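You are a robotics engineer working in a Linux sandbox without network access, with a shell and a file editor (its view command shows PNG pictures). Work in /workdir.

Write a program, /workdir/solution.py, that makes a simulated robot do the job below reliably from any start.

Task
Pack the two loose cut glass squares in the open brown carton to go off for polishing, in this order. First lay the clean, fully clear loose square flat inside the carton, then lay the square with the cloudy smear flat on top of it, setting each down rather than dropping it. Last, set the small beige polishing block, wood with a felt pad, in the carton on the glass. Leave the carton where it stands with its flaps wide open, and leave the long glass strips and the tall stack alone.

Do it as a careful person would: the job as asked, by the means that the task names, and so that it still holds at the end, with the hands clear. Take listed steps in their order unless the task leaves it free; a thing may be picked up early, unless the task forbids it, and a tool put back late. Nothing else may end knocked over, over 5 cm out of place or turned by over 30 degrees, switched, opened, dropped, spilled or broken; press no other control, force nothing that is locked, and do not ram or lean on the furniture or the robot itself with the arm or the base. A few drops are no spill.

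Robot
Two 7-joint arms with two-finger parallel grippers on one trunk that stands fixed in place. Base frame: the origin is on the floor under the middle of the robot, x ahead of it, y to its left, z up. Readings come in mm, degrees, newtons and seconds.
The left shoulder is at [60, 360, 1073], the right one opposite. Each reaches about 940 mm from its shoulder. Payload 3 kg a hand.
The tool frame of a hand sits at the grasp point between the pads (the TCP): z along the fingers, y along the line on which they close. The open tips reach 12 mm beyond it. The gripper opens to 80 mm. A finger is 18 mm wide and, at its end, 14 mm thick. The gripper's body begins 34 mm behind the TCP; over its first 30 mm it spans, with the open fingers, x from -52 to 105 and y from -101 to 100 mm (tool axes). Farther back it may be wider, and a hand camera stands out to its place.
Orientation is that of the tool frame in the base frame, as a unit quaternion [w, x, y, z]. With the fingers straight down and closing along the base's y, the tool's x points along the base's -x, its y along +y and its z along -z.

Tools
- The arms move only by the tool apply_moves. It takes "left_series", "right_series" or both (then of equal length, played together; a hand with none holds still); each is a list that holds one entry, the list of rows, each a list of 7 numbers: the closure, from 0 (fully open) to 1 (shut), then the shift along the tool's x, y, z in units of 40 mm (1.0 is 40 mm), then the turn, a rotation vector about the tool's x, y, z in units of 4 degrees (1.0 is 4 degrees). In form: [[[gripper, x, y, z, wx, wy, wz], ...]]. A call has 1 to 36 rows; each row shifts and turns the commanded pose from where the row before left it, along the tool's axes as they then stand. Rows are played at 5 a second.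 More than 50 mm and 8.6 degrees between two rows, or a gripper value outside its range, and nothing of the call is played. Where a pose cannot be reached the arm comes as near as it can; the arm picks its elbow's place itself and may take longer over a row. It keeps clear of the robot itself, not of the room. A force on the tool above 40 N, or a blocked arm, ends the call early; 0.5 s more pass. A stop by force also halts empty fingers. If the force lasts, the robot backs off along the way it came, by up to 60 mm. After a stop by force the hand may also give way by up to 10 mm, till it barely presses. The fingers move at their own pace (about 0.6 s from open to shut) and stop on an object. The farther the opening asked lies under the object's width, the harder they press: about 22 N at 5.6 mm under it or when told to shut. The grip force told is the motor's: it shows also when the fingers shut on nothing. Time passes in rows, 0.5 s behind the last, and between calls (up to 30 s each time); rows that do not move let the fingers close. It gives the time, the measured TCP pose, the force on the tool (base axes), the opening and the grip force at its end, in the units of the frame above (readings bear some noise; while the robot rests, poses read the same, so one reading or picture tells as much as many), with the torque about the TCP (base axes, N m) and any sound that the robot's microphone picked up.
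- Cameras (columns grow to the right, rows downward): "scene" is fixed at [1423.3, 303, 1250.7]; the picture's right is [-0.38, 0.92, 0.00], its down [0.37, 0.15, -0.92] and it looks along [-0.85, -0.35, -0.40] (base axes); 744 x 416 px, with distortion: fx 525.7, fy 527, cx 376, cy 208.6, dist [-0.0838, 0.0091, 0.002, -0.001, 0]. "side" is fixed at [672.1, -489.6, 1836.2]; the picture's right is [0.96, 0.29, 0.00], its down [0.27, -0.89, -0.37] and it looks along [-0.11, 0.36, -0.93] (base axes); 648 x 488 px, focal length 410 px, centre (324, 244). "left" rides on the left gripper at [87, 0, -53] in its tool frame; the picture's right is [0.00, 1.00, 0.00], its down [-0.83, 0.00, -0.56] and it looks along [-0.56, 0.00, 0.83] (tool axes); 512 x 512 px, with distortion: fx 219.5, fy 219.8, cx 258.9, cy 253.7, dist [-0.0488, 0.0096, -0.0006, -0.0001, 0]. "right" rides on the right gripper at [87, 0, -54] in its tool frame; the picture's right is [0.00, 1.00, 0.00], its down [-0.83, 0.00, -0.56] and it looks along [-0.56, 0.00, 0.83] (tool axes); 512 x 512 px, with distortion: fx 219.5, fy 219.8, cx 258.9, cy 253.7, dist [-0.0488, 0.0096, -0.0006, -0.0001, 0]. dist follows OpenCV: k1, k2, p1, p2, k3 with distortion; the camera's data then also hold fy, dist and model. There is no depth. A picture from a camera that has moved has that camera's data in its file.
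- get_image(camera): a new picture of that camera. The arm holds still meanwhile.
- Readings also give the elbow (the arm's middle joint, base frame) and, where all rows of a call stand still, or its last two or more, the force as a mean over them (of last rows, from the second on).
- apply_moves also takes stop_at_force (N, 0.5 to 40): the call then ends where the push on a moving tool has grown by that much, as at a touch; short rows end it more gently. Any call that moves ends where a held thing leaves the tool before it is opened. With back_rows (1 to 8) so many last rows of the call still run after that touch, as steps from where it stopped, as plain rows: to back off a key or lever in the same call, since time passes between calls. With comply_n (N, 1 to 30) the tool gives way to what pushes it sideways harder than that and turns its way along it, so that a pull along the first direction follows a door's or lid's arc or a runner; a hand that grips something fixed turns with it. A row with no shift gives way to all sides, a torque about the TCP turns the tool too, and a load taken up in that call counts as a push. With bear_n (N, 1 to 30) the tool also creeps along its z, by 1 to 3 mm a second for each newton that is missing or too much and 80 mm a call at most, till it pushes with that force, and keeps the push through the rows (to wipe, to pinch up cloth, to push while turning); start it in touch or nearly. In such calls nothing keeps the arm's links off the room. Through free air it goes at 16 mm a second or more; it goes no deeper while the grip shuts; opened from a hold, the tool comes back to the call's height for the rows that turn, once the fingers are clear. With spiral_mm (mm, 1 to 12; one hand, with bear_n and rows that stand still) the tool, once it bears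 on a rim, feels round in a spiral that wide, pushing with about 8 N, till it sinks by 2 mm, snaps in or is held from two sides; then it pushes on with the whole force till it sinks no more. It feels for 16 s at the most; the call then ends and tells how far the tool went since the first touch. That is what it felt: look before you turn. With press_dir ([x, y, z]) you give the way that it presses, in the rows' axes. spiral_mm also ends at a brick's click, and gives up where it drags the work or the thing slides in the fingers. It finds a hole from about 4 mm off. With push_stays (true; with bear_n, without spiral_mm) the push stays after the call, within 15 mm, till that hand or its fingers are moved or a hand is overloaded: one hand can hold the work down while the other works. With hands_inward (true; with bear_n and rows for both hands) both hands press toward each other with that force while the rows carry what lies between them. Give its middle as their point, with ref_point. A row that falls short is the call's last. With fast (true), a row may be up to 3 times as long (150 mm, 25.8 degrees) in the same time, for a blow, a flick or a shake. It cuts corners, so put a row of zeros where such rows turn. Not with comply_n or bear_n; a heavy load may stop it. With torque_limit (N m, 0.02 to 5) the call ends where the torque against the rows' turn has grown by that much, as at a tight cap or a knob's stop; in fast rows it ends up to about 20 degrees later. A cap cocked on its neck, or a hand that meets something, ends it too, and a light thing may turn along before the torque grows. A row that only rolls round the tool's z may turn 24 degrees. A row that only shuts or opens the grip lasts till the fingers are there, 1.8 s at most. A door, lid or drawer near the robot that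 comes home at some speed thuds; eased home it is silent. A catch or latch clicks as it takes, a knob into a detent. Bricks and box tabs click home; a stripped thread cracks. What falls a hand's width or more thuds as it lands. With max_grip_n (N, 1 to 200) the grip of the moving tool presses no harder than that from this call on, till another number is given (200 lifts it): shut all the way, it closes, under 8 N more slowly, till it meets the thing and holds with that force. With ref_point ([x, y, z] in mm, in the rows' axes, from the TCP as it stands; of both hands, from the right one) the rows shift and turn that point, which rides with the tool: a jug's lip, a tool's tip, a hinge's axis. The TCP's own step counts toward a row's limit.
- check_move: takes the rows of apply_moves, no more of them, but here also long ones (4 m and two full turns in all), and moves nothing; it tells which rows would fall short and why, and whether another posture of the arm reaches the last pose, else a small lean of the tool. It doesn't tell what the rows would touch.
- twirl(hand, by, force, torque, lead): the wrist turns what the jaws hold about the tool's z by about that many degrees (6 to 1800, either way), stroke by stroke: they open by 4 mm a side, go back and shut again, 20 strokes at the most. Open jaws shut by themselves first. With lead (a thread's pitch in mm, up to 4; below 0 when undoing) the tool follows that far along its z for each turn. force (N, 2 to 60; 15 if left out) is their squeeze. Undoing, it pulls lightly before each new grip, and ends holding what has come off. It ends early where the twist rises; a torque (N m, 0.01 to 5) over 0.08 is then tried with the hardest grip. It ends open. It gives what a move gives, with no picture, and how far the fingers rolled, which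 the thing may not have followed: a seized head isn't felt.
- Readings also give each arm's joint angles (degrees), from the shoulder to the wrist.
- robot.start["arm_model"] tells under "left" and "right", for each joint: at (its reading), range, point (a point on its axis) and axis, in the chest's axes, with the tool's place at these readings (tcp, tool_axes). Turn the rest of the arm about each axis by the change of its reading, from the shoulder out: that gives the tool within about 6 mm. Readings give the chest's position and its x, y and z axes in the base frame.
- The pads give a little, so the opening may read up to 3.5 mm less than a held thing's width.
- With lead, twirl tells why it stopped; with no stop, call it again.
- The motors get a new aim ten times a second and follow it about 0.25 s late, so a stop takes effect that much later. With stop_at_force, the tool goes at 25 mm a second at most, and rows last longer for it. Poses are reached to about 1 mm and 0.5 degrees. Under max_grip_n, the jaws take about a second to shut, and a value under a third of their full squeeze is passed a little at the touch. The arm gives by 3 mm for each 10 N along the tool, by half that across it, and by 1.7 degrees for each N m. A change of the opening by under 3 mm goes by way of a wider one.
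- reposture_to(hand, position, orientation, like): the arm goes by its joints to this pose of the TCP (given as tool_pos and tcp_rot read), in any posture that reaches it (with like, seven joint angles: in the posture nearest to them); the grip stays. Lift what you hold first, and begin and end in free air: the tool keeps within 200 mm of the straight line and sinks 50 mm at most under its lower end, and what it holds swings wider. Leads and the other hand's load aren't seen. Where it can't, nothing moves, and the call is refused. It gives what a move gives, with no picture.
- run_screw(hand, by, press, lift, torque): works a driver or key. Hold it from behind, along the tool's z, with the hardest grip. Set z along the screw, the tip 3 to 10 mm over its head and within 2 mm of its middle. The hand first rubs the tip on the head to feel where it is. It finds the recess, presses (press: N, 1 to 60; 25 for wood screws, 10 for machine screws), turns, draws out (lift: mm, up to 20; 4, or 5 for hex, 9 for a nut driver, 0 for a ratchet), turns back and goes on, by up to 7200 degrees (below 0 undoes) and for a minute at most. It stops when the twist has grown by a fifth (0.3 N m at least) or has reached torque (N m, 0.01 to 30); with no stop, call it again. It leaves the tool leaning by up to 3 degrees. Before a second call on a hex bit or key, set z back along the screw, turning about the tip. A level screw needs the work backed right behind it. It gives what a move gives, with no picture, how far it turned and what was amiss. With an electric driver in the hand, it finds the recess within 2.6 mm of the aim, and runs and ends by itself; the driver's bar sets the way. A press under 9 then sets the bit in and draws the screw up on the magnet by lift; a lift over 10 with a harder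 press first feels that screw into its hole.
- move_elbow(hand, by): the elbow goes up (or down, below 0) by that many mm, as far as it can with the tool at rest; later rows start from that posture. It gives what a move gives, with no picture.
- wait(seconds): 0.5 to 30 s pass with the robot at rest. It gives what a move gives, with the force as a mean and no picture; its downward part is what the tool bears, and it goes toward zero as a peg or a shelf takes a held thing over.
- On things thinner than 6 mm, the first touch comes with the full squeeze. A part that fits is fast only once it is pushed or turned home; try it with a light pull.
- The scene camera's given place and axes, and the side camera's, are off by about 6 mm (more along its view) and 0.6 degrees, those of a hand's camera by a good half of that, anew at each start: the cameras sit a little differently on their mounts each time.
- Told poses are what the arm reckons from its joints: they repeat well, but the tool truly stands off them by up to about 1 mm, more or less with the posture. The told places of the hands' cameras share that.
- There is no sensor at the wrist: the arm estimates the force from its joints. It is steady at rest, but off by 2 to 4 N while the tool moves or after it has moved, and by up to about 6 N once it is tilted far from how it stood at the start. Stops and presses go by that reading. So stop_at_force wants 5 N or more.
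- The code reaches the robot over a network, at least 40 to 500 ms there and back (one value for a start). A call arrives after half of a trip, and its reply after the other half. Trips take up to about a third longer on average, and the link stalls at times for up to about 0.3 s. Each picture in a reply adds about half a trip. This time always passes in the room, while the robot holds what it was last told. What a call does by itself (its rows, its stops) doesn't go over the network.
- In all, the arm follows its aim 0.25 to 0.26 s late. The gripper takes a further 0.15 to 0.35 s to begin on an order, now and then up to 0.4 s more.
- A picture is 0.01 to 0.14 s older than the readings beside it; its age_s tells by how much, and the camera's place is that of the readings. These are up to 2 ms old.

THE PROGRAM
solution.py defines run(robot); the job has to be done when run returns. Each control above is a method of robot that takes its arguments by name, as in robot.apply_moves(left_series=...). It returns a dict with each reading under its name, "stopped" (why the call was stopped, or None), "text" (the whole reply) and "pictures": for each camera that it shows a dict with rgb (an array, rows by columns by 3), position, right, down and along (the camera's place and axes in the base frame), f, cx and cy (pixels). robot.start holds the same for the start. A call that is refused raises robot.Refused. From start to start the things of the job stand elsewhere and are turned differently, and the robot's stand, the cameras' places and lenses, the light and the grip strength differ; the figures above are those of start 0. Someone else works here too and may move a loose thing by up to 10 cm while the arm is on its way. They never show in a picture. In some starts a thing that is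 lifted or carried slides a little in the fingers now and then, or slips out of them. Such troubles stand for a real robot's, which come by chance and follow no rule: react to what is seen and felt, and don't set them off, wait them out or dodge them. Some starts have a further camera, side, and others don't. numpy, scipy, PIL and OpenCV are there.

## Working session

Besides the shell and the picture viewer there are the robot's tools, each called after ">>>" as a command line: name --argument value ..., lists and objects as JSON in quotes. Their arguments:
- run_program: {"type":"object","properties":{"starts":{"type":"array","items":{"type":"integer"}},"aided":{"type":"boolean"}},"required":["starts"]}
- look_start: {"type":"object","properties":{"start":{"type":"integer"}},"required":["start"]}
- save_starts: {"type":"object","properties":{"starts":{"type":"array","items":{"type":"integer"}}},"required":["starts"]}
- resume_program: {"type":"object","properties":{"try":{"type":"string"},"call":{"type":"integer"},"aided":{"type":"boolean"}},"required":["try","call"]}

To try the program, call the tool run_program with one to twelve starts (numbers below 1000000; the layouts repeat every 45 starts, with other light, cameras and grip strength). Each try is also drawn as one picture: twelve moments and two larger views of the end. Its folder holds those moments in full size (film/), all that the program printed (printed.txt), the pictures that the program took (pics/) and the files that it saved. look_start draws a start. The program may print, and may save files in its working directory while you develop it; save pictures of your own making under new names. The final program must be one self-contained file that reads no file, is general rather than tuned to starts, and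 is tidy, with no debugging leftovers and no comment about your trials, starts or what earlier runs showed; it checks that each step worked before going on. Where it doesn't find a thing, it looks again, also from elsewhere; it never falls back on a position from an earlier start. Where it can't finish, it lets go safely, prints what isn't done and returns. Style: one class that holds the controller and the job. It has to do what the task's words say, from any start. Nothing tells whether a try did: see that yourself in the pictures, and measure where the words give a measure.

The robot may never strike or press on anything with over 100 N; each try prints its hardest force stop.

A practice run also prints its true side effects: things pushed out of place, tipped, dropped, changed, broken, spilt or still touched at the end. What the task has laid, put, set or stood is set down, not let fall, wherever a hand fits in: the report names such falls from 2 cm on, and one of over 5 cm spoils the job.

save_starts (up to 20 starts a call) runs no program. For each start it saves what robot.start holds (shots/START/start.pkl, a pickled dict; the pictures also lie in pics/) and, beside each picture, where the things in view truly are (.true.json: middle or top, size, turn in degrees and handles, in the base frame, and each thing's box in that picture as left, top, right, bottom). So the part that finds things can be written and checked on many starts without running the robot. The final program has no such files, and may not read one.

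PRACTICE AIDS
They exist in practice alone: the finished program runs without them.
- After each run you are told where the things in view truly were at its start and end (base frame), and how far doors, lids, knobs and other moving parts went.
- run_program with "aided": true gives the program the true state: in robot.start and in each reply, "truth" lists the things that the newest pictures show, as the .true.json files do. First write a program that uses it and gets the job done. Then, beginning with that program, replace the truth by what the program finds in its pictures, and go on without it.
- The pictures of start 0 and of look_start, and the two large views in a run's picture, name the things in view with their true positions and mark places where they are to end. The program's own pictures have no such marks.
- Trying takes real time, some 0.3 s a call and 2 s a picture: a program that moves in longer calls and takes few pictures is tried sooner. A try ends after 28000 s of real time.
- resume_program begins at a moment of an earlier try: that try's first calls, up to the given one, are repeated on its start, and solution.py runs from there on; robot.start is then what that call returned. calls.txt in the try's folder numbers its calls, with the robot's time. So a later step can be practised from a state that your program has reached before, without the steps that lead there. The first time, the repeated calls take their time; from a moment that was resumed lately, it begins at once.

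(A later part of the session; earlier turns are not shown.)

```bash
cd /workdir && grep -n STOP runs/013_start45/log.txt | head -2 | cut -c1-500; head -5 runs/013_start45/log.txt | cut -c1-400; sed -n 1,14p runs/013_start45/calls.txt | cut -c1-200; sed -n 30,45p runs/013_start45/calls.txt | cut -c1-200; grep -h "lifted" runs/013_start*/log.txt | cut -c1-140 | head -20
```

```text
17:   STOP apply_moves stopped in row 5 (right hand): the force on the tool passed its limit at 40 N (the readings are from after the stop); the commanded pose is now the measured one
19:   STOP apply_moves stopped in row 5 (right hand): the force on the tool passed its limit at 40 N (the readings are from after the stop); the commanded pose is now the measured one
{'yaw': 36.0, 'roll': 0.0, 'lean': 0.9, 'offset': 0.2, 'steep': 57.8, 'slope': 64.0, 'last': 26.2, 'opening': 44.6, 'short': 0.0, 'bite': 3.0}
square clear [ 614. -262.  -36.] expected [ 614. -262.  -36.]
square clear [ 533. -214.  -16.] expected [ 525.1 -210.7  -10.9]
square clear [ 529. -207.  -13.] expected [ 525.1 -201.   -10.9]
lifted  t 41 inhand [-1.8  0.3 50.6] yaw -13.0 tilt 0 [820.0, 825.0] carton [0. 0. 0.] op 4.8 F [ 0.5  1.  -2.3] q [  61.   49.    4.  106. -126.   78.   68.] st 537 
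1 0.1 s get_image
2 3.4 s apply_moves
3 3.4 s get_image
4 5.3 s apply_moves
5 7.3 s apply_moves
6 8.8 s apply_moves
7 12.9 s apply_moves
8 14.3 s apply_moves
9 15.5 s apply_moves
10 15.7 s get_image
11 17.5 s apply_moves
12 19.7 s apply_moves
13 21.1 s apply_moves
14 24.1 s apply_moves
30 53.2 s apply_moves
31 54.4 s apply_moves
32 58.1 s apply_moves
33 60.1 s apply_moves
34 63.0 s apply_moves
35 64.3 s apply_moves
36 66.0 s apply_moves
37 66.1 s get_image
38 68.2 s apply_moves
39 70.2 s apply_moves
40 71.6 s apply_moves
41 73.1 s apply_moves
42 74.5 s apply_moves
43 76.5 s apply_moves
44 76.6 s get_image
45 79.4 s apply_moves
lifted  t 41 inhand [-1.8  0.3 50.6] yaw -13.0 tilt 0 [820.0, 825.0] carton [0. 0. 0.] op 4.8 F [ 0.5  1.  -2.3] q [  61.   49.    4.  106. 
lifted  t 41 inhand [-3.8 -0.2 51.4] yaw -15.0 tilt 0 [819.0, 825.0] carton [0. 0. 0.] op 4.8 F [ 2.3 -0.6 -0.1] q [  57.   49.    2.  105. 
lifted  t 107 inhand [-0.7  0.2 52.2] yaw -10.0 tilt 0 [819.0, 824.0] carton [0. 0. 0.] op 4.8 F [ 3.6 -0.5 -0.1] q [  57.   60.    9.   84.
lifted  t 163 inhand [ 6.7 -0.2 13.2] yaw -79.0 tilt 0 [899.0, 929.0] carton [0. 0. 0.] op 54.6 F [ 0.9  0.8 -2.5] q [-37.  28.  44. 112. -3
lifted  t 38 inhand [-0.8 -0.4 52.4] yaw -102.0 tilt 0 [820.0, 825.0] carton [0. 0. 0.] op 4.7 F [ 2.4  2.8 -1.2] q [  60.   49.    5.  107.
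lifted  t 98 inhand [ 0.4  0.4 51.4] yaw -11.0 tilt 0 [819.0, 824.0] carton [0. 0. 0.] op 4.7 F [ 1.7  3.2 -0.7] q [  59.   56.   11.   94. 
lifted  t 35 inhand [-3.1 -0.3 51.5] yaw 166.0 tilt 0 [820.0, 825.0] carton [0. 0. 0.] op 4.8 F [-0.4 -6.4 -3.9] q [  61.   49.    5.  107. 
lifted  t 100 inhand [-0.9 -0.1 51.1] yaw 170.0 tilt 0 [819.0, 825.0] carton [0. 0. 0.] op 4.8 F [-1.9 -7.5 -4.8] q [  54.   60.   18.   88.
lifted  t 159 inhand [ 6.5  0.4 12.4] yaw 85.0 tilt 0 [900.0, 930.0] carton [0. 0. 0.] op 54.4 F [ 0.  -3.9 -3.7] q [-38.  22.  25. 114.  -6
lifted  t 35 inhand [-1.8  0.2 51.8] yaw 79.0 tilt 0 [819.0, 825.0] carton [0. 0. 0.] op 4.8 F [ 1.   0.8 -9.6] q [  64.   47.    7.  110. -
lifted  t 93 inhand [-0.7  0.4 50.6] yaw -100.0 tilt 0 [819.0, 824.0] carton [0. 0. 0.] op 4.8 F [ -1.1   1.1 -10.4] q [  67.   56.    7.   
lifted  t 144 inhand [ 2.4 -0.8 18.1] yaw 28.0 tilt 3 [891.0, 926.0] carton [0. 0. 0.] op 54.5 F [ 1.7 -1.3 -2.1] q [-1. 41. -6. 79.  6. 65.
lifted  t 30 inhand [-1.4 -0.4 51.4] yaw 165.0 tilt 0 [820.0, 825.0] carton [0. 0. 0.] op 4.7 F [-1.2  0.3 -1. ] q [  62.   46.    7.  114. 
lifted  t 82 inhand [-0.  -0.6 50.9] yaw -11.0 tilt 0 [820.0, 825.0] carton [0. 0. 0.] op 4.7 F [ 0.  -0.3 -1. ] q [  67.   56.    6.   94. 
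lifted  t 134 inhand [ 69.5 -60.9 116.6] yaw 38.0 tilt 0 [800.0, 830.0] carton [0. 0. 0.] op 0.0 F [-1.2 -0.5 -0.3] q [-14.  20.  11. 114.  
lifted  t 40 inhand [11.8  0.8 57.5] yaw 97.0 tilt 0 [819.0, 824.0] carton [0. 0. 0.] op 4.6 F [-2.2 -1.1 -3.9] q [  62.   48.    4.  108. -
lifted  t 101 inhand [11.1  0.6 56.2] yaw 96.0 tilt 0 [820.0, 825.0] carton [0. 0. 0.] op 4.6 F [-0.4 -0.3 -4.7] q [  58.   57.   12.   92. 
lifted  t 191 inhand [-23.5  -0.1  27.4] yaw 128.0 tilt 0 [900.0, 930.0] carton [0. 0. 0.] op 54.6 F [-1.2 -2.  -1.7] q [-16.  28.  18. 108.
lifted  t 33 inhand [ 0.4  0.2 52. ] yaw 166.0 tilt 0 [819.0, 825.0] carton [0. 0. 0.] op 4.7 F [ 2.4 -1.1 -1.1] q [  63.   46.    7.  113. 
lifted  t 89 inhand [ 0.7  0.1 50.2] yaw 80.0 tilt 0 [819.0, 825.0] carton [0. 0. 0.] op 4.7 F [ 2.5 -1.2 -2.8] q [  68.   56.    6.   93. -
```

```bash
cd /workdir && ls && cat build.sh && wc -l src/* && cat src/a_head.py src/b_ctl.py
```

```text
__pycache__
base.py
build.sh
e1.py
e2.py
e3.py
e4.py
e5.py
hg.py
lay.py
layouts.pkl
lib.py
log.txt
mont.py
pics
pl.py
runs
shots
solution.py
src
start0
t1.py
t2.py
t3.py
t4.py
tr.py
v
#!/bin/bash
# usage: build.sh tail-file
cd /workdir/src; cat a_head.py b_ctl.py c_plan.py $(ls d_*.py 2>/dev/null) e_job.py "$@" > ../solution.py; python3 -m py_compile ../solution.py
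  123 src/a_head.py
   68 src/b_ctl.py
  232 src/c_plan.py
  179 src/e_job.py
   40 src/z_aided.py
    5 src/z_blockonly.py
  647 total
"""Packs the clear glass square, the smeared one and the polishing block into the open carton.

A square is too wide to span and too thin to pick off the table. So the right hand slides it
till it overhangs the table's edge, and the left hand pinches it there, stands it in the carton
against an end wall and lowers its upper edge on one finger. Lengths are in mm, angles in degrees.
A spot is (x, y, yaw) on the table, a pose is (position, axes), a box is (centre, axes, half sizes).
"""
import cv2
import numpy as np
from scipy import ndimage
from scipy.optimize import least_squares
from scipy.spatial.transform import Rotation

X, Y, Z = np.eye(3)
DOWN = np.diag([-1.0, 1.0, -1.0])
LEVEL = np.column_stack([Y, Z, X])      # fingers ahead, closing vertically, camera on the left

SIDE, PANE = 109.0, 5.0                 # a glass square
BLOCK = np.array([90.0, 55.0, 30.0])
CARTON = np.array([150.0, 134.0, 70.0])
WALL, FLOOR, FLAP, FLAP_RISE = 5.0, 4.0, 62.0, 30.0

TIP = 12.0                              # the finger tips beyond the TCP
BITE = 3.0                              # the TCP inside the edge of a pinched square
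FLANGE, WRIST, REACH = 207.0, 88.0, 714.0
ROLL_RANGE = (-201.0, 111.0)
PINCH_YAW = -10.0
PINCH_POSTURE = np.array([66.0, 30.0, 8.0, 122.0, -120.0, 79.0, 64.0])


class Setback(Exception):
    """A step did not work."""


def turn(axis, degrees):
    """Rotation matrices about an axis, for one angle or an array of them."""
    vectors = np.radians(np.asarray(degrees, float))[..., None] * axis
    return Rotation.from_rotvec(vectors.reshape(-1, 3)).as_matrix().reshape(vectors.shape + (3,))


def apply(axes, vector):
    return np.einsum('...ij,...j->...i', axes, vector)


def vec(*parts):
    return np.stack(np.broadcast_arrays(*parts), -1).astype(float)


def norm(vector):
    return np.linalg.norm(vector, axis=-1)


def wrap(degrees, period=360.0):
    return (degrees + period / 2) % period - period / 2


def heading(vector):
    return np.degrees(np.arctan2(vector[..., 1], vector[..., 0]))


def excess(value, limit):
    return np.maximum(0.0, value - limit)


def box(centre, size, axes=np.eye(3)):
    return np.asarray(centre, float), axes, np.asarray(size, float) / 2


def separation(first, second):
    """The widest gap between two boxes along a separating axis; below zero where they overlap."""
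    (centre_a, axes_a, a), (centre_b, axes_b, b) = first, second
    R = np.swapaxes(axes_a, -1, -2) @ axes_b
    t = np.einsum('...ji,...j->...i', axes_a, centre_b - centre_a)
    A, n, m = np.abs(R), [1, 2, 0], [2, 0, 1]
    faces = np.maximum(np.abs(t) - a - A @ b, np.abs(np.einsum('...ij,...i->...j', R, t)) - b - a @ A)
    edges = (np.abs(t[..., m, None] * R[..., n, :] - t[..., n, None] * R[..., m, :])
             - a[n, None] * A[..., m, :] - a[m, None] * A[..., n, :] - b[n] * A[..., m] - b[m] * A[..., n] - 1e-3)
    return np.maximum(faces.max(-1), (edges / np.sqrt(np.maximum(1 - R * R, 1e-8))).max((-1, -2)))


def clearance(position, axes, parts, obstacles):
    """The least gap, up to 25 mm, between obstacles and boxes that ride with an array of poses."""
    least = np.full(position.shape[:-1], 25.0)
    for offset, attitude, half in parts:
        centre, attitude = position + apply(axes, offset), axes @ attitude
        for other in obstacles:
            near = norm(excess(np.abs((centre - other[0]) @ other[1]), other[2])) - norm(half) < least
            if near.any():
                least[near] = np.minimum(least[near], separation((centre[near], attitude[near], half), other))
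    return least


def hand_boxes(opening):
    """Palm, camera, wrist and fingers in the tool frame."""
    parts = [box([0, 0, -40.5], [44, 194, 13]), box([0, 0, -61], [54, 202, 28]), box([0, 0, -94], [64, 202, 38]),
             box([-36, 0, -64], [32, 32, 40]), box([92, 0, -62], [36, 36, 40]), box([60, 0, -92], [70, 24, 30]),
             box([0, 0, -190], [88, 88, 154])]
    for s in (1, -1):
        parts += [box(vec(0, s * (opening / 2 + 7), 3.5), [18, 14, 17]),
                  box(vec(0, s * (opening / 2 + 14.5), -16.8), [20, 12, 20], turn(X, 33 * s)),
                  box(vec(0, s * (opening / 2 + 18), -28), [21, 15, 12])]
    return parts


def minimise(cost, bounds, size=40, rounds=35):
    """Differential evolution over a cost that takes one array for each parameter."""
    random = np.random.default_rng(0)
    low, high = np.array(bounds, float).T
    pool = random.uniform(low, high, (5 * size, len(low)))
    costs = cost(*pool.T)
    keep = np.argsort(costs)[:size]
    pool, costs = pool[keep], costs[keep]
    for _ in range(rounds):
        a, b = random.integers(size, size=(2, size))
        leader = np.argsort(costs)[random.integers(size // 5, size=size)]
        trial = pool + random.uniform(0.4, 0.9, (size, 1)) * (pool[leader] - pool + pool[a] - pool[b])
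        trial = np.clip(np.where(random.random(pool.shape) < 0.9, trial, pool), low, high)
        trial_costs = cost(*trial.T)
        better = trial_costs < costs
        pool[better], costs[better] = trial[better], trial_costs[better]
    return costs.min(), pool[costs.argmin()]


class Packer:
    """The controller and the job."""

    def __init__(self, robot):
        self.robot = robot
        self.readings = dict(robot.start)
        self.opening = {'left': 80.0, 'right': 80.0}
        chest = np.array(robot.start['chest position'])
        self.shoulder = {'left': chest + [60, 360, 0], 'right': chest + [60, -360, 0]}
        self.top = self.edge = self.carton = self.block = None
        self.squares = {}
        self.fixtures = []
        self.packed = []

    # ------------------------------------------------------------------ moving

    def pose(self, hand):
        w, x, y, z = self.readings[hand + '_tcp_rot']
        return np.array(self.readings[hand + '_tool_pos'], float), Rotation.from_quat([x, y, z, w]).as_matrix()

    def call(self, control, **arguments):
        try:
            reply = getattr(self.robot, control)(**arguments)
        except self.robot.Refused as refusal:
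            raise Setback(f'{control} was refused: {refusal}')
        self.readings.update(reply)
        return reply

    def follow(self, hand, way, step=40.0, spin=7.0, rest=0, **options):
        """Goes through (position, axes, opening) points, None meaning unchanged. Tells whether it ran to the end."""
        position, axes = self.pose(hand)
        rows = []
        for goal, goal_axes, opening in way:
            shift = np.zeros(3) if goal is None else goal - position
            twist = np.zeros(3) if goal_axes is None else Rotation.from_matrix(axes.T @ goal_axes).as_rotvec()
            self.opening[hand] = self.opening[hand] if opening is None else float(opening)
            count = max(1, int(np.ceil(max(norm(shift) / step, np.degrees(norm(twist)) / spin))))
            for _ in range(count):
                rows.append([1 - self.opening[hand] / 80, *(shift @ axes / count / 40), *np.degrees(twist / count / 4)])
                axes = axes @ Rotation.from_rotvec(twist / count).as_matrix()
            position = position + shift
        rows += [[rows[-1][0]] + [0] * 6] * rest
        stopped = None
        while rows and not stopped:
            stopped = self.call('apply_moves', **{hand + '_series': [np.array(rows[:36]).tolist()]}, **options)['stopped']
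            rows = rows[36:]
        reached, attitude = self.pose(hand)
        return not stopped and norm(reached - position) < 8 and Rotation.from_matrix(attitude.T @ axes).magnitude() < 0.06

    def move(self, hand, position=None, axes=None, opening=None, **options):
        return self.follow(hand, [(position, axes, opening)], **options)

    def shift(self, hand, by, **options):
        return self.move(hand, self.pose(hand)[0] + by, **options)

    def reposture(self, hand, position, axes, like):
        x, y, z, w = Rotation.from_matrix(axes).as_quat().tolist()
        reply = self.call('reposture_to', hand=hand, position=position.tolist(), orientation=[w, x, y, z], like=list(like))
        if reply['stopped']:
            raise Setback(f'the {hand} arm was stopped on its way')

    def stretch(self, hand, position, axes):
        """How far the wrist must be from the shoulder for these poses, and the last joint's angle there."""
        offset = np.einsum('...ji,...j->...i', axes, self.shoulder[hand] - position) + FLANGE * Z
        middle = np.mean(ROLL_RANGE)
        roll = np.clip(wrap(heading(offset) - middle) + middle, *ROLL_RANGE)
        return norm(offset - WRIST * apply(turn(Z, roll), X)), roll
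```

```bash
cd /workdir && cat src/c_plan.py src/e_job.py src/z_aided.py
```

```text
    # ------------------------------------------------------------------ planning

    def on_table(self, spot, size):
        return box([spot[0], spot[1], self.top + size[2] / 2], size, turn(Z, spot[2]))

    def carton_boxes(self, spot):
        """Walls and flaps."""
        base, axes = np.array([spot[0], spot[1], self.top]), turn(Z, spot[2])
        length, width, height = CARTON
        parts = []
        for s in (1, -1):
            flap = axes @ turn(X, s * FLAP_RISE)
            parts += [box(base + axes @ [s * (length - WALL) / 2, 0, height / 2], [WALL, width, height], axes),
                      box(base + axes @ [0, s * (width - WALL) / 2, height / 2], [length, WALL, height], axes),
                      box(base + axes @ [0, s * width / 2, height] + flap @ [0, s * FLAP / 2, 0],
                          [length + 2, FLAP + 4, 7], flap)]
        return parts

    def obstacles(self, with_block=True):
        table = box([self.edge + 1000, 0, self.top - 50], [2000, 3000, 100])
        block = [self.on_table(self.block, BLOCK)] if with_block else []
        return [table] + self.carton_boxes(self.carton) + self.fixtures + block

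    def laying_way(self, yaw, roll, lean, offset, steep, slope, last, opening, short, bite=BITE):
        """Hand poses and openings that bring a square into the carton and lay it down.

        The square's foot points along yaw and comes to stand against the far wall (or short of it),
        steep degrees from flat. The fingers hold its upper edge at an offset from the middle, turned
        by lean. They open, and the edge rides on the lower pad, whose pitch goes to slope, till the
        square is last degrees from flat. The first two poses are above and just inside the carton.
        """
        lean, offset, steep, slope, last, opening, short = (
            np.asarray(value, float)[..., None] for value in (lean, offset, steep, slope, last, opening, short))
        t = np.r_[0, 0, 0, np.linspace(0, 1, 9)]
        pinched = np.arange(len(t)) < 3
        rise, back, flatter = (np.r_[a, b, np.zeros(len(t) - 2)] for a, b in ((80, 30), (25, 10), (12, 0)))
        released = steep - np.degrees((opening - PANE) / 2 / SIDE)
        tilt = np.radians(np.where(pinched, steep - flatter, released + (last - released) * t))
        pitch = turn(Y, steep - flatter + (slope - steep) * np.minimum(1, 1.6 * t))
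        gap = np.where(pinched, PANE, opening)
        along_pad = -bite * np.maximum(0, 1 - 4 * t) + 9 * t ** 3
        foot = CARTON[0] / 2 - WALL - PANE * np.sin(tilt) - back - short * (1 - t)
        upper_edge = vec(foot - SIDE * np.cos(tilt), offset, rise + SIDE * np.sin(tilt))
        axes = pitch @ turn(Z, lean) @ LEVEL @ turn(Z, roll)
        position = upper_edge + pitch[..., 2] * gap[..., None] / 2 - axes[..., 2] * along_pad[:, None]
        floor = np.r_[self.carton[:2], self.top + FLOOR + PANE * len(self.packed)]
        return floor + position @ turn(Z, yaw).T, turn(Z, yaw) @ axes, gap

    def plan_laying(self, yaws, rolls, grip=None):
        """The parameters of laying_way that let the square go lowest, with the hand clear and in reach."""
        obstacles, plans = self.obstacles(), []
        bounds = [(-35, 35), (-38, 38)] if grip is None else [(grip[0],) * 2, (grip[1],) * 2]
        bounds += [(45, 75), (45, 64), (20, 44), (14, 60), (0, 10), (BITE if grip is None else grip[2],) * 2]
        for yaw in yaws:
            for roll in rolls:
                def cost(lean, offset, steep, slope, last, opening, short, bite):
                    position, axes, gap = self.laying_way(yaw, roll, lean, offset, steep, slope, last, opening, short, bite[0])
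                    room = clearance(position, axes, hand_boxes(gap), obstacles).min(-1)
                    stretch, last_joint = self.stretch('left', position, axes)
                    unwound = np.abs(last_joint[:, 0] + 45 + roll / 2)
                    return (last + 5 * excess(2.5, room) + 3 * excess(stretch.max(-1), REACH) + 0.5 * short
                            + 0.03 * excess(stretch.max(-1), 690) + 0.3 * excess(slope, 60) + 0.05 * np.abs(steep - 68)
                            + 0.05 * np.abs(lean) + 0.04 * np.abs(offset) + 0.02 * np.abs(opening - 45)
                            + roll / 120 + 0.01 * excess(unwound, 60) + 20 * (roll > 0) * (last_joint[:, 0] > -120))
                value, found = minimise(cost, bounds)
                plans.append((value, (yaw, roll, *found)))
        names = 'yaw roll lean offset steep slope last opening short bite'.split()
        return dict(zip(names, min(plans)[1]))

    def pinch_pose(self, spot, plan):
        """The left hand's pose that takes a square at this spot with the planned grip."""
        axes = turn(Z, spot[2] + plan['lean']) @ LEVEL @ turn(Z, plan['roll'])
        edge = np.r_[spot[:2], self.top + PANE / 2] + turn(Z, spot[2]) @ [-SIDE / 2, plan['offset'], 0]
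        return edge + BITE * axes[:, 2], axes

    def overhang_margin(self, spot, plan):
        """How far the pinching finger stays off the table's edge."""
        position, axes = self.pinch_pose(spot, plan)
        return self.edge - (position[0] + TIP * axes[0, 2] + 9 * abs(axes[0, 0]))

    def plan_slide(self, name, plan):
        """Spots along which a square slides to the edge. It turns only on the move, so the way may be a detour."""
        start = self.squares[name]
        yaw = PINCH_YAW - plan['lean']
        goal_x = self.edge + np.clip(self.overhang_margin(np.array([self.edge, 0, yaw]), plan) - 12, 22, 30)
        others = [self.on_table(spot, [SIDE, SIDE, PANE]) for other, spot in self.squares.items() if other != name]
        twist = wrap(yaw - start[2], 90)
        t = np.linspace(0, 1, 7)[:, None]

        def way(via_x, via_y, goal_y, twist):
            via, goal = vec(via_x, via_y)[..., None, :], vec(goal_x, goal_y)[..., None, :]
            points = np.concatenate([start[:2] + t * (via - start[:2]), (via + t * (goal - via))[..., 1:, :]], -2)
            run = np.cumsum(norm(np.diff(points, axis=-2, prepend=points[..., :1, :])), -1)
            yaws = start[2] + twist * np.minimum(1, run / (0.9 * run[..., -1:] + 1e-6))
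            return points, yaws, run[..., -1]

        plans = []
        for twist in (twist, twist - np.copysign(90, twist)):
            def cost(*where):
                points, yaws, length = way(*where, twist)
                room = clearance(vec(points[..., 0], points[..., 1], self.top + 20), turn(Z, yaws),
                                 [box([0, 0, 0], [SIDE, SIDE, 140])], others + self.fixtures)
                wanted = np.minimum(20, room[:, :1] + 3 * np.arange(room.shape[1]))
                return (length + 30 * excess(wanted, room).max(-1) + 5 * excess(3 * abs(twist), length)
                        + 0.5 * np.abs(where[2] + 200) + abs(twist))
            value, found = minimise(cost, [(goal_x + 5, goal_x + 220), (-450, -80), (-280, -120)], rounds=25)
            points, yaws, _ = way(*found, twist)
            plans.append((value, np.column_stack([points, yaws])))
        return min(plans, key=lambda entry: entry[0])[1]

    def carrying_way(self, stations, load, opening):
        """Hand poses through stations of a held thing's pose, each raised as far as it takes to stay clear.

        A station is (x, y, z, yaw, pitch); load is the thing's box in the tool frame.
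        """
        offset, attitude, _ = load
        steps = [np.linspace(a, b, int(max(norm((b - a)[:3]) / 25, norm((b - a)[3:]) / 6)) + 2)[1:]
                 for a, b in zip(stations, stations[1:])]
        steps = np.concatenate(steps)
        axes = turn(Z, steps[:, 3]) @ turn(Y, steps[:, 4]) @ attitude.T
        position = steps[:, :3] - axes @ offset
        rises = np.arange(0, 200, 10.0)
        room = clearance(position[:, None] + rises[:, None] * Z, np.repeat(axes[:, None], len(rises), 1),
                         hand_boxes(opening) + [load], self.obstacles(with_block=load[2][0] != BLOCK[0] / 2))
        needed = np.where(room < 16, rises + 10, 0).max(-1)
        index = np.arange(len(steps))
        rise = (needed - 20 * excess(np.abs(index - index[:, None]), 1)).max(-1)
        return position + rise[:, None] * Z, axes

    def block_grip(self, along, depth, pitch):
        """The hand's pose in the block's frame."""
        return vec(along, 0, BLOCK[2] / 2 - depth), turn(Y, pitch) @ DOWN

    def picking_way(self, spot, grip, end):
        """Hand poses from the grip on the block upward; end (0 or 180) tells which way round it is taken."""
        axes = turn(Z, spot[..., 2] + end)
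        position = vec(spot[..., 0], spot[..., 1], self.top + BLOCK[2] / 2) + apply(axes, grip[0])
        position = position[..., None, :] + np.array([0, 30, 60, 100])[:, None] * Z
        return position, np.broadcast_to((axes @ grip[1])[..., None, :, :], position.shape + (3,))

    def picking_cost(self, spot, grip, end, margin=7):
        position, axes = self.picking_way(spot, grip, end)
        obstacles = self.obstacles(with_block=False)[1:]
        room = clearance(position, axes, hand_boxes(78), obstacles).min(-1)
        column = clearance(vec(spot[:, 0], spot[:, 1], self.top + 80), turn(Z, spot[:, 2]),
                           [box([0, 0, 0], [BLOCK[0], BLOCK[1], 100])], obstacles)
        stretch, last_joint = self.stretch('left', position[..., :2, :], axes[..., :2, :, :])
        return (3 * excess(margin, np.minimum(room, column)) + 3 * excess(stretch.max(-1), REACH + 5 - margin)
                + 0.1 * excess(np.abs(last_joint[..., 0] + 45), 120))

    def setting_way(self, along, depth, pitch, ahead, aside, yaw, tip, rock, back_x, back_y):
        """Hand poses from the block touching the glass upward, the block's poses there, and how far it then settles."""
        carton = turn(Z, self.carton[2] + self.end)
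        attitude = carton @ turn(Z, yaw) @ turn(Y, tip) @ turn(X, rock)
        height = np.abs(attitude[..., 2, :]) @ BLOCK / 2
        centre = np.r_[self.carton[:2], self.top + FLOOR + 2 * PANE] + apply(carton, vec(ahead, aside, height))
        centre = centre[..., None, :] + np.array([0, 0.3, 0.6, 1])[:, None] * vec(back_x, back_y, 80)[..., None, :]
        attitude = np.broadcast_to(attitude[..., None, :, :], centre.shape + (3,))
        offset, axes = self.block_grip(along, depth, pitch)
        return (centre + apply(attitude, offset[..., None, :]), attitude @ axes[..., None, :, :],
                centre, attitude, height - BLOCK[2] / 2)

    def plan_setting(self, spot=None, grip=None):
        """The parameters of setting_way that leave the block least to settle. With spot, it must be pickable there."""
        obstacles = self.obstacles(with_block=False) + [self.on_table(self.carton, [140, 124, FLOOR + 2 * PANE])]

        def cost(*values):
            along, depth, pitch, ahead, aside, _, _, rock, back_x, back_y = values
            position, axes, centre, attitude, settle = self.setting_way(*values)
            room = np.minimum(clearance(position, axes, hand_boxes(BLOCK[1] + 9), obstacles),
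                              clearance(centre, attitude, [box([0, 0, 0], BLOCK)], obstacles[1:-1]) - 1.5).min(-1)
            stretch, last_joint = self.stretch('left', position, axes)
            offset, grip_axes = self.block_grip(along, depth, pitch)
            palm = clearance(offset, grip_axes, hand_boxes(0)[:5], [box([0, 0, 0], BLOCK), box(-59 * Z, [600, 600, 100])])
            total = (settle + 5 * excess(3, np.minimum(room, palm)) + 3 * excess(stretch.max(-1), REACH)
                     + 0.03 * excess(stretch.max(-1), 690) + 0.6 * excess(5, depth) + 0.03 * np.abs(pitch)
                     + 0.05 * np.abs(along) + 0.2 * np.abs(rock) + 0.03 * np.hypot(ahead - 8, aside)
                     + 0.02 * np.hypot(back_x, back_y) + 0.02 * excess(np.abs(last_joint[:, 0] + 45), 100))
            if spot is not None:
                total += np.minimum(*(self.picking_cost(np.tile(spot, (len(along), 1)), (offset, grip_axes), end)
                                      for end in (0, 180)))
            return total

        held = [(-32, 32), (1, 9), (-35, 50)] if grip is None else [(value, value) for value in grip]
        rest = [(-32, 32), (-12, 12), (-50, 20), (-40, 40)]
        return min((minimise(cost, held + [(-18, 30), (-25, 25), (yaw - 35, yaw + 35)] + rest, 50, 80)
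                    for yaw in range(30, 360, 60)), key=lambda entry: entry[0])

    def plan_block_slide(self, grip):
        """Hand positions, attitude and opening with which to draw the block to where this grip can take it.

        Both finger tips press on it; where there is no room for that, one finger of the open, tilted hand does.
        """
        obstacles = self.obstacles(with_block=False)
        centre, attitude, _ = self.on_table(self.block, BLOCK)
        t = np.linspace(0, 1, 7)[:, None]

        def way(opening, along, across, yaw, pitch, roll, via_x, via_y, end_x, end_y):
            via, end = vec(via_x, via_y, 0)[..., None, :], vec(end_x, end_y, 0)[..., None, :]
            shifts = np.concatenate([t * via, via + t[1:] * end], -2)
            axes = turn(Z, yaw) @ turn(X, roll) @ turn(Y, pitch) @ DOWN
            lowest = -np.tanh(40 * axes[..., 2, :]) * vec(9, opening / 2 + 14, TIP)
            position = centre + apply(attitude, vec(along, across, BLOCK[2] / 2)) - apply(axes, lowest)
            return position[..., None, :] + shifts, axes, shifts

        def cost(opening, along, across, yaw, pitch, roll, *legs):
            position, axes, shifts = way(opening, along, across, yaw, pitch, roll, *legs)
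            position = np.concatenate([position, position[:, :1] + 50 * Z], 1)
            axes = np.broadcast_to(axes[:, None], position.shape + (3,))
            room = clearance(position, axes, hand_boxes(opening[0]), obstacles)
            lane = clearance(centre + shifts, np.broadcast_to(attitude, shifts.shape + (3,)),
                             [box([0, 0, 0], BLOCK)], obstacles[1:])
            stretch, last_joint = self.stretch('left', position, axes)
            picking = np.minimum(*(self.picking_cost(self.block + shifts[:, -1], grip, end, 18) for end in (0, 180)))
            return (0.3 * picking + 3 * excess(6, room.min(-1)) + 0.3 * excess(20, room).mean(-1)
                    + 3 * excess(np.minimum(20, lane[:, :1] + 0.2 * norm(shifts)), lane).max(-1)
                    + 3 * excess(stretch.max(-1), REACH) + excess(self.edge + 80, centre[0] + shifts[..., 0]).max(-1)
                    + 0.02 * (np.hypot(*legs[:2]) + np.hypot(*legs[2:])) + 0.05 * np.hypot(pitch, roll)
                    + 0.1 * np.hypot(along, across) + opening / 20 + 0.02 * excess(np.abs(last_joint[:, 0] + 45), 80))

        touches, plans = [], []
        for opening, rolls, across in ((10, (0, 0), (0, 0)), (80, (4, 35), (-14, 14)), (80, (-35, -4), (-14, 14))):
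            for yaw in (0, 90, 180, 270):
                bounds = np.array([(opening,) * 2, (-33, 33), across, (yaw - 50, yaw + 50), (-45, 50), rolls])
                touches.append((*minimise(cost, [*bounds] + [(0, 0)] * 4, 30, 30), bounds))
        for _, found, bounds in sorted(touches, key=lambda entry: entry[0])[:4]:
            near = np.clip(found[:6, None] + [-8, 8], bounds[:, :1], bounds[:, 1:])
            plans.append(minimise(cost, [*near] + [(-200, 60), (-180, 180)] * 2, 50, 60))
        value, found = min(plans, key=lambda entry: entry[0])
        position, axes, _ = way(*found)
        return value, position[::6], axes, found[0], found

    # ------------------------------------------------------------------ the job

    def slide(self, hand, points, axes, opening, force):
        """Presses the finger tips on a thing's top at the first pose and draws it along the others."""
        self.follow(hand, [(points[0] + 50 * Z, axes[0], opening), (points[0] + 7 * Z, None, None)], step=25)
        self.shift(hand, -13 * Z, step=1.5, stop_at_force=6)
        if not self.readings['stopped']:
            self.shift(hand, 60 * Z)
            raise Setback('the finger tips found nothing to press on')
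        press = dict(bear_n=force, press_dir=(-Z @ axes[0]).tolist())
        self.move(hand, rest=3, **press)
        drop = (self.pose(hand)[0] - points[0]) * Z
        self.follow(hand, [(p + drop, a, None) for p, a in zip(points[1:], axes[1:])], step=8, spin=3, **press)
        self.shift(hand, 50 * Z, step=15)

    def slide_square(self, name, plan):
        way = self.plan_slide(name, plan)
        yaws = way[:, 2] - way[-1, 2]
        points = vec(way[:, 0], way[:, 1], self.top + PANE + TIP) + apply(turn(Z, yaws), 10 * X)
        self.slide('right', points, turn(Z, yaws) @ DOWN, 62, 12)
        self.squares[name] = way[-1]

    def ready_to_pinch(self, spot, plan):
        return (abs(wrap(spot[2] + plan['lean'] - PINCH_YAW, 90)) < 12 and self.overhang_margin(spot, plan) > 5
                and -300 < spot[1] < -100)

    def facing(self, spot, plan):
        yaw = PINCH_YAW - plan['lean']
        return np.r_[spot[:2], yaw + wrap(spot[2] - yaw, 90)]

    def pinch_square(self, name, plan):
        for _ in range(4):
            self.look_at_square(name)
            if self.ready_to_pinch(self.facing(self.squares[name], plan), plan):
                break
            self.slide_square(name, plan)
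        else:
            raise Setback(f'the {name} square could not be slid to the edge')
        spot = self.facing(self.squares[name], plan)
        position, axes = self.pinch_pose(spot, plan)
        self.move('right', np.array([self.edge + 150, spot[1] - 230, self.top + 230]), turn(Z, 30) @ DOWN)
        before = position - 40 * axes[:, 2]
        self.reposture('left', before + 190 * Z, axes, PINCH_POSTURE - [0, 0, 0, 0, 0, 0, plan['roll']])
        self.move('left', before, axes, 30, step=30)
        self.move('left', position, step=10, stop_at_force=8)
        self.move('left', opening=0, rest=3)
        if not self.holds_square():
            raise Setback(f'the {name} square is not between the fingers')
        return spot

    def holds_square(self):
        return 2 < self.readings['left_opening'] < 8

    def carry_square(self, spot, plan):
        """From the table's edge to above the carton."""
        position, axes = self.pose('left')
        centre, attitude, _ = self.on_table(spot, [SIDE, SIDE, PANE])
        load = box((centre - position) @ axes, [SIDE, SIDE, PANE], axes.T @ attitude)
        goal, goal_axes, _ = self.laying_way(**plan)
        _, last_joint = self.stretch('left', goal[0], goal_axes[0])
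        yaw = last_joint + 90 + plan['roll'] + heading(goal[0] - self.shoulder['left'])
        yaw += wrap(plan['yaw'] - yaw)
        pitch = plan['steep'] - 12
        end = np.r_[goal[0] + goal_axes[0] @ load[0], yaw, pitch]
        lifted = np.r_[centre + 20 * Z, spot[2], 0]
        tipped = lifted + [25, 0, 25, 0, 22]
        middle = np.r_[tipped[0] + 30, -60, self.top + 75, (2 * spot[2] + yaw) / 3 if plan['roll'] else spot[2], pitch]
        self.shift('left', 20 * Z, step=10)
        self.mark('lifted')
        way = list(zip(*self.carrying_way([lifted, tipped, middle, end], load, PANE), [None] * 200))
        for start in range(0, len(way), 12):
            self.follow('left', way[start:start + 12])
            self.mark('carry')
            if not self.holds_square():
                raise Setback('the square slipped out of the fingers')

    def lay_square(self, plan):
        position, axes, gap = self.laying_way(**plan)
        ahead = turn(Z, plan['yaw']) @ X
        self.move('left', position[0], axes[0], step=15)
        self.follow('left', [(position[1], axes[1], None), (position[2] - 6 * ahead + 6 * Z, axes[2], None)], step=10, spin=3)
        self.mark('inside')
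        self.follow('left', [(position[2] + 1.5 * ahead + 3 * Z, None, None), (position[2] + 1.5 * ahead, None, None)], step=1.5, stop_at_force=6)
        self.mark('stood')
        position += 1.5 * ahead
        self.move('left', position[3], axes[3], gap[3], rest=2)
        self.mark('opened')
        self.follow('left', zip(position[4:], axes[4:], gap[4:]), step=3, spin=2)
        self.mark('low')
        self.shift('left', -10 * axes[-1][:, 2], step=1.5)
        self.mark('off')
        self.follow('left', [(position[-1] - 40 * axes[-1][:, 2], None, None), (position[-1] - 90 * axes[-1][:, 2] + 70 * Z, None, None)], step=15)
        self.mark('out')

    def pack_square(self, name):
        self.look_at_carton()
        yaws = [self.carton[2] + self.end] if self.packed else [self.carton[2], self.carton[2] + 180]
        plan = self.plan_laying(yaws, (0, 180))
        self.end = plan['yaw'] - self.carton[2]
        print({k: round(float(v), 1) for k, v in plan.items()})
        spot = self.pinch_square(name, plan)
        self.move('right', np.array([self.edge + 100, -480, self.top + 230]), DOWN)
        self.carry_square(spot, plan)
        self.lay_square(plan)
        self.packed.append(name)
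        del self.squares[name]
        self.withdraw()

    def swing(self, position, axes):
        """Takes the left hand high over the table to a pose, turning the way that its last joint allows."""
        start, start_axes = self.pose('left')
        _, last_joint = self.stretch('left', position, axes)
        bearing = heading(position - self.shoulder['left'])
        yaw_now = heading(start_axes[:, 1]) - 90
        yaw_now += 360 * np.round((self.readings['left_joint angles'][6] + heading(start - self.shoulder['left']) - yaw_now) / 360)
        yaw = heading(axes[:, 1]) - 90
        yaw += 360 * np.round((last_joint + bearing - yaw) / 360)
        leans = Rotation.from_matrix([turn(Z, -yaw_now) @ start_axes @ DOWN, turn(Z, -yaw) @ axes @ DOWN]).as_rotvec()
        ends = [self.drawn_in(start), self.drawn_in(position)]
        way = [(ends[0], None, None)]
        for t in np.linspace(0, 1, 2 + int(abs(yaw - yaw_now) / 30))[1:]:
            lean = Rotation.from_rotvec(leans[0] + t * (leans[1] - leans[0])).as_matrix()
            way.append((ends[0] + t * (ends[1] - ends[0]), turn(Z, yaw_now + t * (yaw - yaw_now)) @ lean @ DOWN, None))
        self.follow('left', way + [(position, axes, None)], spin=8.4)

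    def drawn_in(self, position):
        """A point above the tallest thing on the table and well within reach, near this one."""
        inward = (self.shoulder['left'] - position) * [1, 1, 0]
        return np.r_[position[:2], max(position[2], self.top + 250)] + inward / norm(inward) * excess(norm(inward), 700)

    def pack_block(self):
        free_cost, free = self.plan_setting()
        for _ in range(3):
            self.look_at_block()
            cost, plan = self.plan_setting(self.block)
            print('block', self.block, free_cost, cost, plan)
            if cost < free_cost + 5:
                break
            value, points, axes, opening, found = self.plan_block_slide(self.block_grip(*free[:3]))
            print('slide', value, found, 'expect', self.block + points[-1] - points[0])
            self.swing(points[0] + 80 * Z, axes)
            self.slide('left', points, [axes] * len(points), opening, 8)
        grip = self.block_grip(*plan[:3])
        end = min((0, 180), key=lambda end: self.picking_cost(self.block[None], grip, end)[0])
        position, axes = self.picking_way(self.block, grip, end)
        self.move('left', opening=80)
        self.swing(position[-1], axes[-1])
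        self.move('left', position[1], step=25)
        self.move('left', position[0], step=8, stop_at_force=8)
        self.move('left', opening=0, rest=3)
        self.mark('gripped')
        self.move('left', position[-1], step=20)
        self.mark('lifted')
        position, axes, *_ = self.setting_way(*plan)
        self.swing(position[-1] + 20 * Z, axes[-1])
        self.mark('over')
        self.follow('left', [(position[-1], None, None), (position[1], axes[1], None)], step=12)
        self.follow('left', [(position[0] + 5 * Z, axes[0], None)], step=6)
        self.mark('low')
        self.move('left', position[0] - 1 * Z, axes[0], step=1.2, stop_at_force=6)
        self.mark('down')
        self.move('left', opening=BLOCK[1] + 9, rest=3)
        self.mark('open')
        self.follow('left', [(position[1], None, None), (position[-1], None, None)], step=10)
        self.mark('out')

    def withdraw(self):
        self.move('left', self.drawn_in(self.pose('left')[0]))

    def run(self):
        self.survey()
        try:
            for name in ('clear', 'smeared'):
                self.pack_square(name)
            self.pack_block()
            self.withdraw()
        except Setback as setback:
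            print('not done:', setback)


if __name__!='solution':
    LOG=open('log.txt','w',buffering=1); _print=print
    def print(*a): _print(*a,file=LOG)
np.set_printoptions(precision=1, suppress=True, linewidth=200)
NAMES={'block':'felt polishing block','clear':'single glass square','smeared':'smeared glass square'}
class Dev(Packer):
    def __init__(s,robot):
        s.truth={}; s.note(robot.start); super().__init__(robot); s.cur='clear'
    def note(s,r):
        for x in r.get('truth',[]): s.truth[x['name']+('_top' if 'top' in x else '')]=x
    def call(s,control,**a):
        r=super().call(control,**a); s.note(r)
        if r.get('stopped') and 'stop_at_force' not in a: print('   STOP',control,r['stopped'])
        for l in r['text'].split('\n'):
            if 'sound' in l or 'heard' in l: print('   ',l)
        return r
    def follow(s,hand,way,**k):
        way=list(way); ok=super().follow(hand,way,**k)
        if not ok and not s.readings['stopped']:
            g=[w[0] for w in way if w[0] is not None]
            print('   SHORT',hand,g[-1] if g else None,s.pose(hand)[0],s.readings[hand+'_joint angles'])
        return ok
    def spot(s,n): t=s.truth[n]; return np.array([*t.get('centre',t.get('top'))[:2],t['yaw']])
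    def survey(s):
        s.call('get_image',camera='scene')
        s.top=800.; sp=s.spot('first square of the single glass strip'); s.edge=round((sp[0]-52)/50)*50.; ys=round((sp[1]-3)/50)*50+3
        s.block=s.spot('felt polishing block'); s.carton=s.spot('small carton_top')
        s.fixtures=[box([s.edge+425,ys+662,888],[120,120,178]),box([s.edge+350,ys-6,802.5],[710,125,5]),box([s.edge+600,ys-450,802.5],[700,330,5])]
        for n in('clear','smeared'): s.squares[n]=s.spot(NAMES[n])
    def look_at_square(s,n):
        s.cur=n; p=s.squares[n]
        s.move('right',np.array([p[0]+40,p[1],960.]),DOWN,80); s.call('get_image',camera='right')
        s.squares[n]=s.spot(NAMES[n]); print('square',n,s.squares[n],'expected',p)
    def look_at_carton(s): s.carton=s.spot('small carton_top'); s.block=s.spot('felt polishing block')
    def look_at_block(s): s.cur='block'; s.call('get_image',camera='scene'); s.look_at_carton()
    def mark(s,tag):
        g=s.truth[NAMES[s.cur]]; p,R=s.pose('left'); c=s.spot('small carton_top')
        print(tag.ljust(7),'t %.0f'%s.readings['t'],'inhand',(np.array(g['centre'])-p)@R,'yaw',g['yaw'],'tilt',g['tilt'],g['foot_top_z'],'carton',c-s.carton,'op',s.readings['left_opening'],'F',np.array(s.readings['left_contact_force']),'q',np.round(s.readings['left_joint angles']),'st %.0f'%s.stretch('left',p,R)[0], 'STOP' if s.readings['stopped'] else '')
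def run(robot): Dev(robot).run()
```

```bash
cd /workdir && ls runs | tail -30 && cat runs/013_start45/log.txt | head -60; sed -n 1,70p runs/013_start45/calls.txt | cut -c1-220
```

```text
005_start8
006_start8
007_start8
008_start12
009_start0
009_start30
010_start14
010_start18
010_start20
010_start26
010_start28
010_start3
010_start33
010_start5
010_start6
010_start9
011_start14
011_start26
011_start30
011_start8
012_start3
012_start33
013_start45
013_start46
013_start47
013_start49
013_start50
013_start51
013_start71
013_start77
{'yaw': 36.0, 'roll': 0.0, 'lean': 0.9, 'offset': 0.2, 'steep': 57.8, 'slope': 64.0, 'last': 26.2, 'opening': 44.6, 'short': 0.0, 'bite': 3.0}
square clear [ 614. -262.  -36.] expected [ 614. -262.  -36.]
square clear [ 533. -214.  -16.] expected [ 525.1 -210.7  -10.9]
square clear [ 529. -207.  -13.] expected [ 525.1 -201.   -10.9]
lifted  t 41 inhand [-1.8  0.3 50.6] yaw -13.0 tilt 0 [820.0, 825.0] carton [0. 0. 0.] op 4.8 F [ 0.5  1.  -2.3] q [  61.   49.    4.  106. -126.   78.   68.] st 537 
carry   t 44 inhand [-1.8 -0.  51.5] yaw -10.0 tilt 46 [836.0, 918.0] carton [0. 0. 0.] op 4.8 F [ 0.3 -0.4 -1.7] q [ 34.  23.   4. 118. -95.  21.  25.] st 458 
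carry   t 47 inhand [-1.7 -0.4 51.4] yaw 33.0 tilt 45 [893.0, 974.0] carton [0. 0. 0.] op 4.8 F [-1.1  0.6 -3. ] q [ 24.  44.   2.  76. -56.  49.   2.] st 646 
carry   t 48 inhand [-2.7 -0.1 50.8] yaw 36.0 tilt 46 [894.0, 976.0] carton [0. 0. 0.] op 4.8 F [ 1.  -0.7 -2.8] q [ 24.  49.   2.  67. -53.  53.   0.] st 669 
inside  t 51 inhand [-1.4 -0.3 50.8] yaw 36.0 tilt 58 [810.0, 905.0] carton [0. 0. 0.] op 4.8 F [ 0.8 -1.1 -1.8] q [ 18.  62.   7.  52. -42.  55. -12.] st 699 
stood   t 53 inhand [-1.5 -0.2 51.2] yaw 36.0 tilt 58 [805.0, 900.0] carton [0. 0. 0.] op 4.8 F [ 1.1 -1.1 -1.7] q [ 17.  64.   7.  49. -42.  55. -13.] st 703 
opened  t 54 inhand [ -2.6 -10.1  49.6] yaw 36.0 tilt 47 [804.0, 887.0] carton [0. 0. 0.] op 44.9 F [ 1.3 -1.6 -0.7] q [ 17.  65.   7.  48. -42.  56. -14.] st 704 
low     t 58 inhand [-2.  12.9 52.4] yaw 36.0 tilt 25 [804.0, 855.0] carton [2. 0. 0.] op 45.1 F [ 0.1  0.2 -1.2] q [ 16.  64.  10.  52. -38.  56. -14.] st 700 
off     t 60 inhand [-2.6 -1.4 80.1] yaw 36.0 tilt 0 [804.0, 809.0] carton [2. 1. 0.] op 44.7 F [ 0.8  1.  -1.2] q [ 16.  62.  10.  54. -38.  56. -14.] st 697 
out     t 63 inhand [ -2.1 -31.5 223.2] yaw 36.0 tilt 0 [804.0, 809.0] carton [2. 1. 0.] op 44.7 F [ 0.2 -0.9 -0.7] q [ 18.  49.  12.  58. -35.  66. -17.] st 691 
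{'yaw': 36.0, 'roll': 0.0, 'lean': -0.0, 'offset': 0.6, 'steep': 58.0, 'slope': 63.5, 'last': 24.8, 'opening': 47.4, 'short': 0.0, 'bite': 3.0}
square smeared [ 564. -499.  -70.] expected [ 564. -499.  -70.]
   STOP apply_moves stopped in row 5 (right hand): the force on the tool passed its limit at 40 N (the readings are from after the stop); the commanded pose is now the measured one
square smeared [ 561. -483.  -74.] expected [ 525.2 -280.  -100. ]
   STOP apply_moves stopped in row 5 (right hand): the force on the tool passed its limit at 40 N (the readings are from after the stop); the commanded pose is now the measured one
square smeared [ 560. -474.  -78.] expected [ 525.2 -280.  -100. ]
   STOP apply_moves stopped in row 4 (right hand): the force on the tool passed its limit at 40 N (the readings are from after the stop); the commanded pose is now the measured one
   STOP apply_moves stopped in row 5 (right hand): the force on the tool passed its limit at 40 N (the readings are from after the stop); the commanded pose is now the measured one
square smeared [ 558. -456.  -82.] expected [ 525.2 -280.  -100. ]
not done: the smeared square could not be slid to the edge
1 0.1 s get_image
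2 3.4 s apply_moves
3 3.4 s get_image
4 5.3 s apply_moves
5 7.3 s apply_moves
6 8.8 s apply_moves
7 12.9 s apply_moves
8 14.3 s apply_moves
9 15.5 s apply_moves
10 15.7 s get_image
11 17.5 s apply_moves
12 19.7 s apply_moves
13 21.1 s apply_moves
14 24.1 s apply_moves
15 25.5 s apply_moves
16 26.6 s apply_moves
17 26.8 s get_image
18 28.8 s apply_moves
19 32.4 s reposture_to
20 34.4 s apply_moves
21 36.6 s apply_moves
22 38.4 s apply_moves
23 40.0 s apply_moves
24 41.0 s apply_moves
25 44.0 s apply_moves
26 47.0 s apply_moves
27 47.8 s apply_moves
28 48.8 s apply_moves
29 51.0 s apply_moves
30 53.2 s apply_moves
31 54.4 s apply_moves
32 58.1 s apply_moves
33 60.1 s apply_moves
34 63.0 s apply_moves
35 64.3 s apply_moves
36 66.0 s apply_moves
37 66.1 s get_image
38 68.2 s apply_moves
39 70.2 s apply_moves
40 71.6 s apply_moves
41 73.1 s apply_moves
42 74.5 s apply_moves
43 76.5 s apply_moves
44 76.6 s get_image
45 79.4 s apply_moves
46 81.7 s apply_moves
47 83.0 s apply_moves
48 84.6 s apply_moves
49 85.9 s apply_moves
50 87.7 s apply_moves
51 87.8 s get_image
52 90.7 s apply_moves
53 93.0 s apply_moves
54 94.3 s apply_moves
55 96.0 s apply_moves
56 97.3 s apply_moves
57 98.9 s apply_moves
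58 99.0 s get_image
59 101.7 s apply_moves
60 103.6 s apply_moves
61 105.0 s apply_moves
62 111.6 s apply_moves
63 113.0 s apply_moves
```

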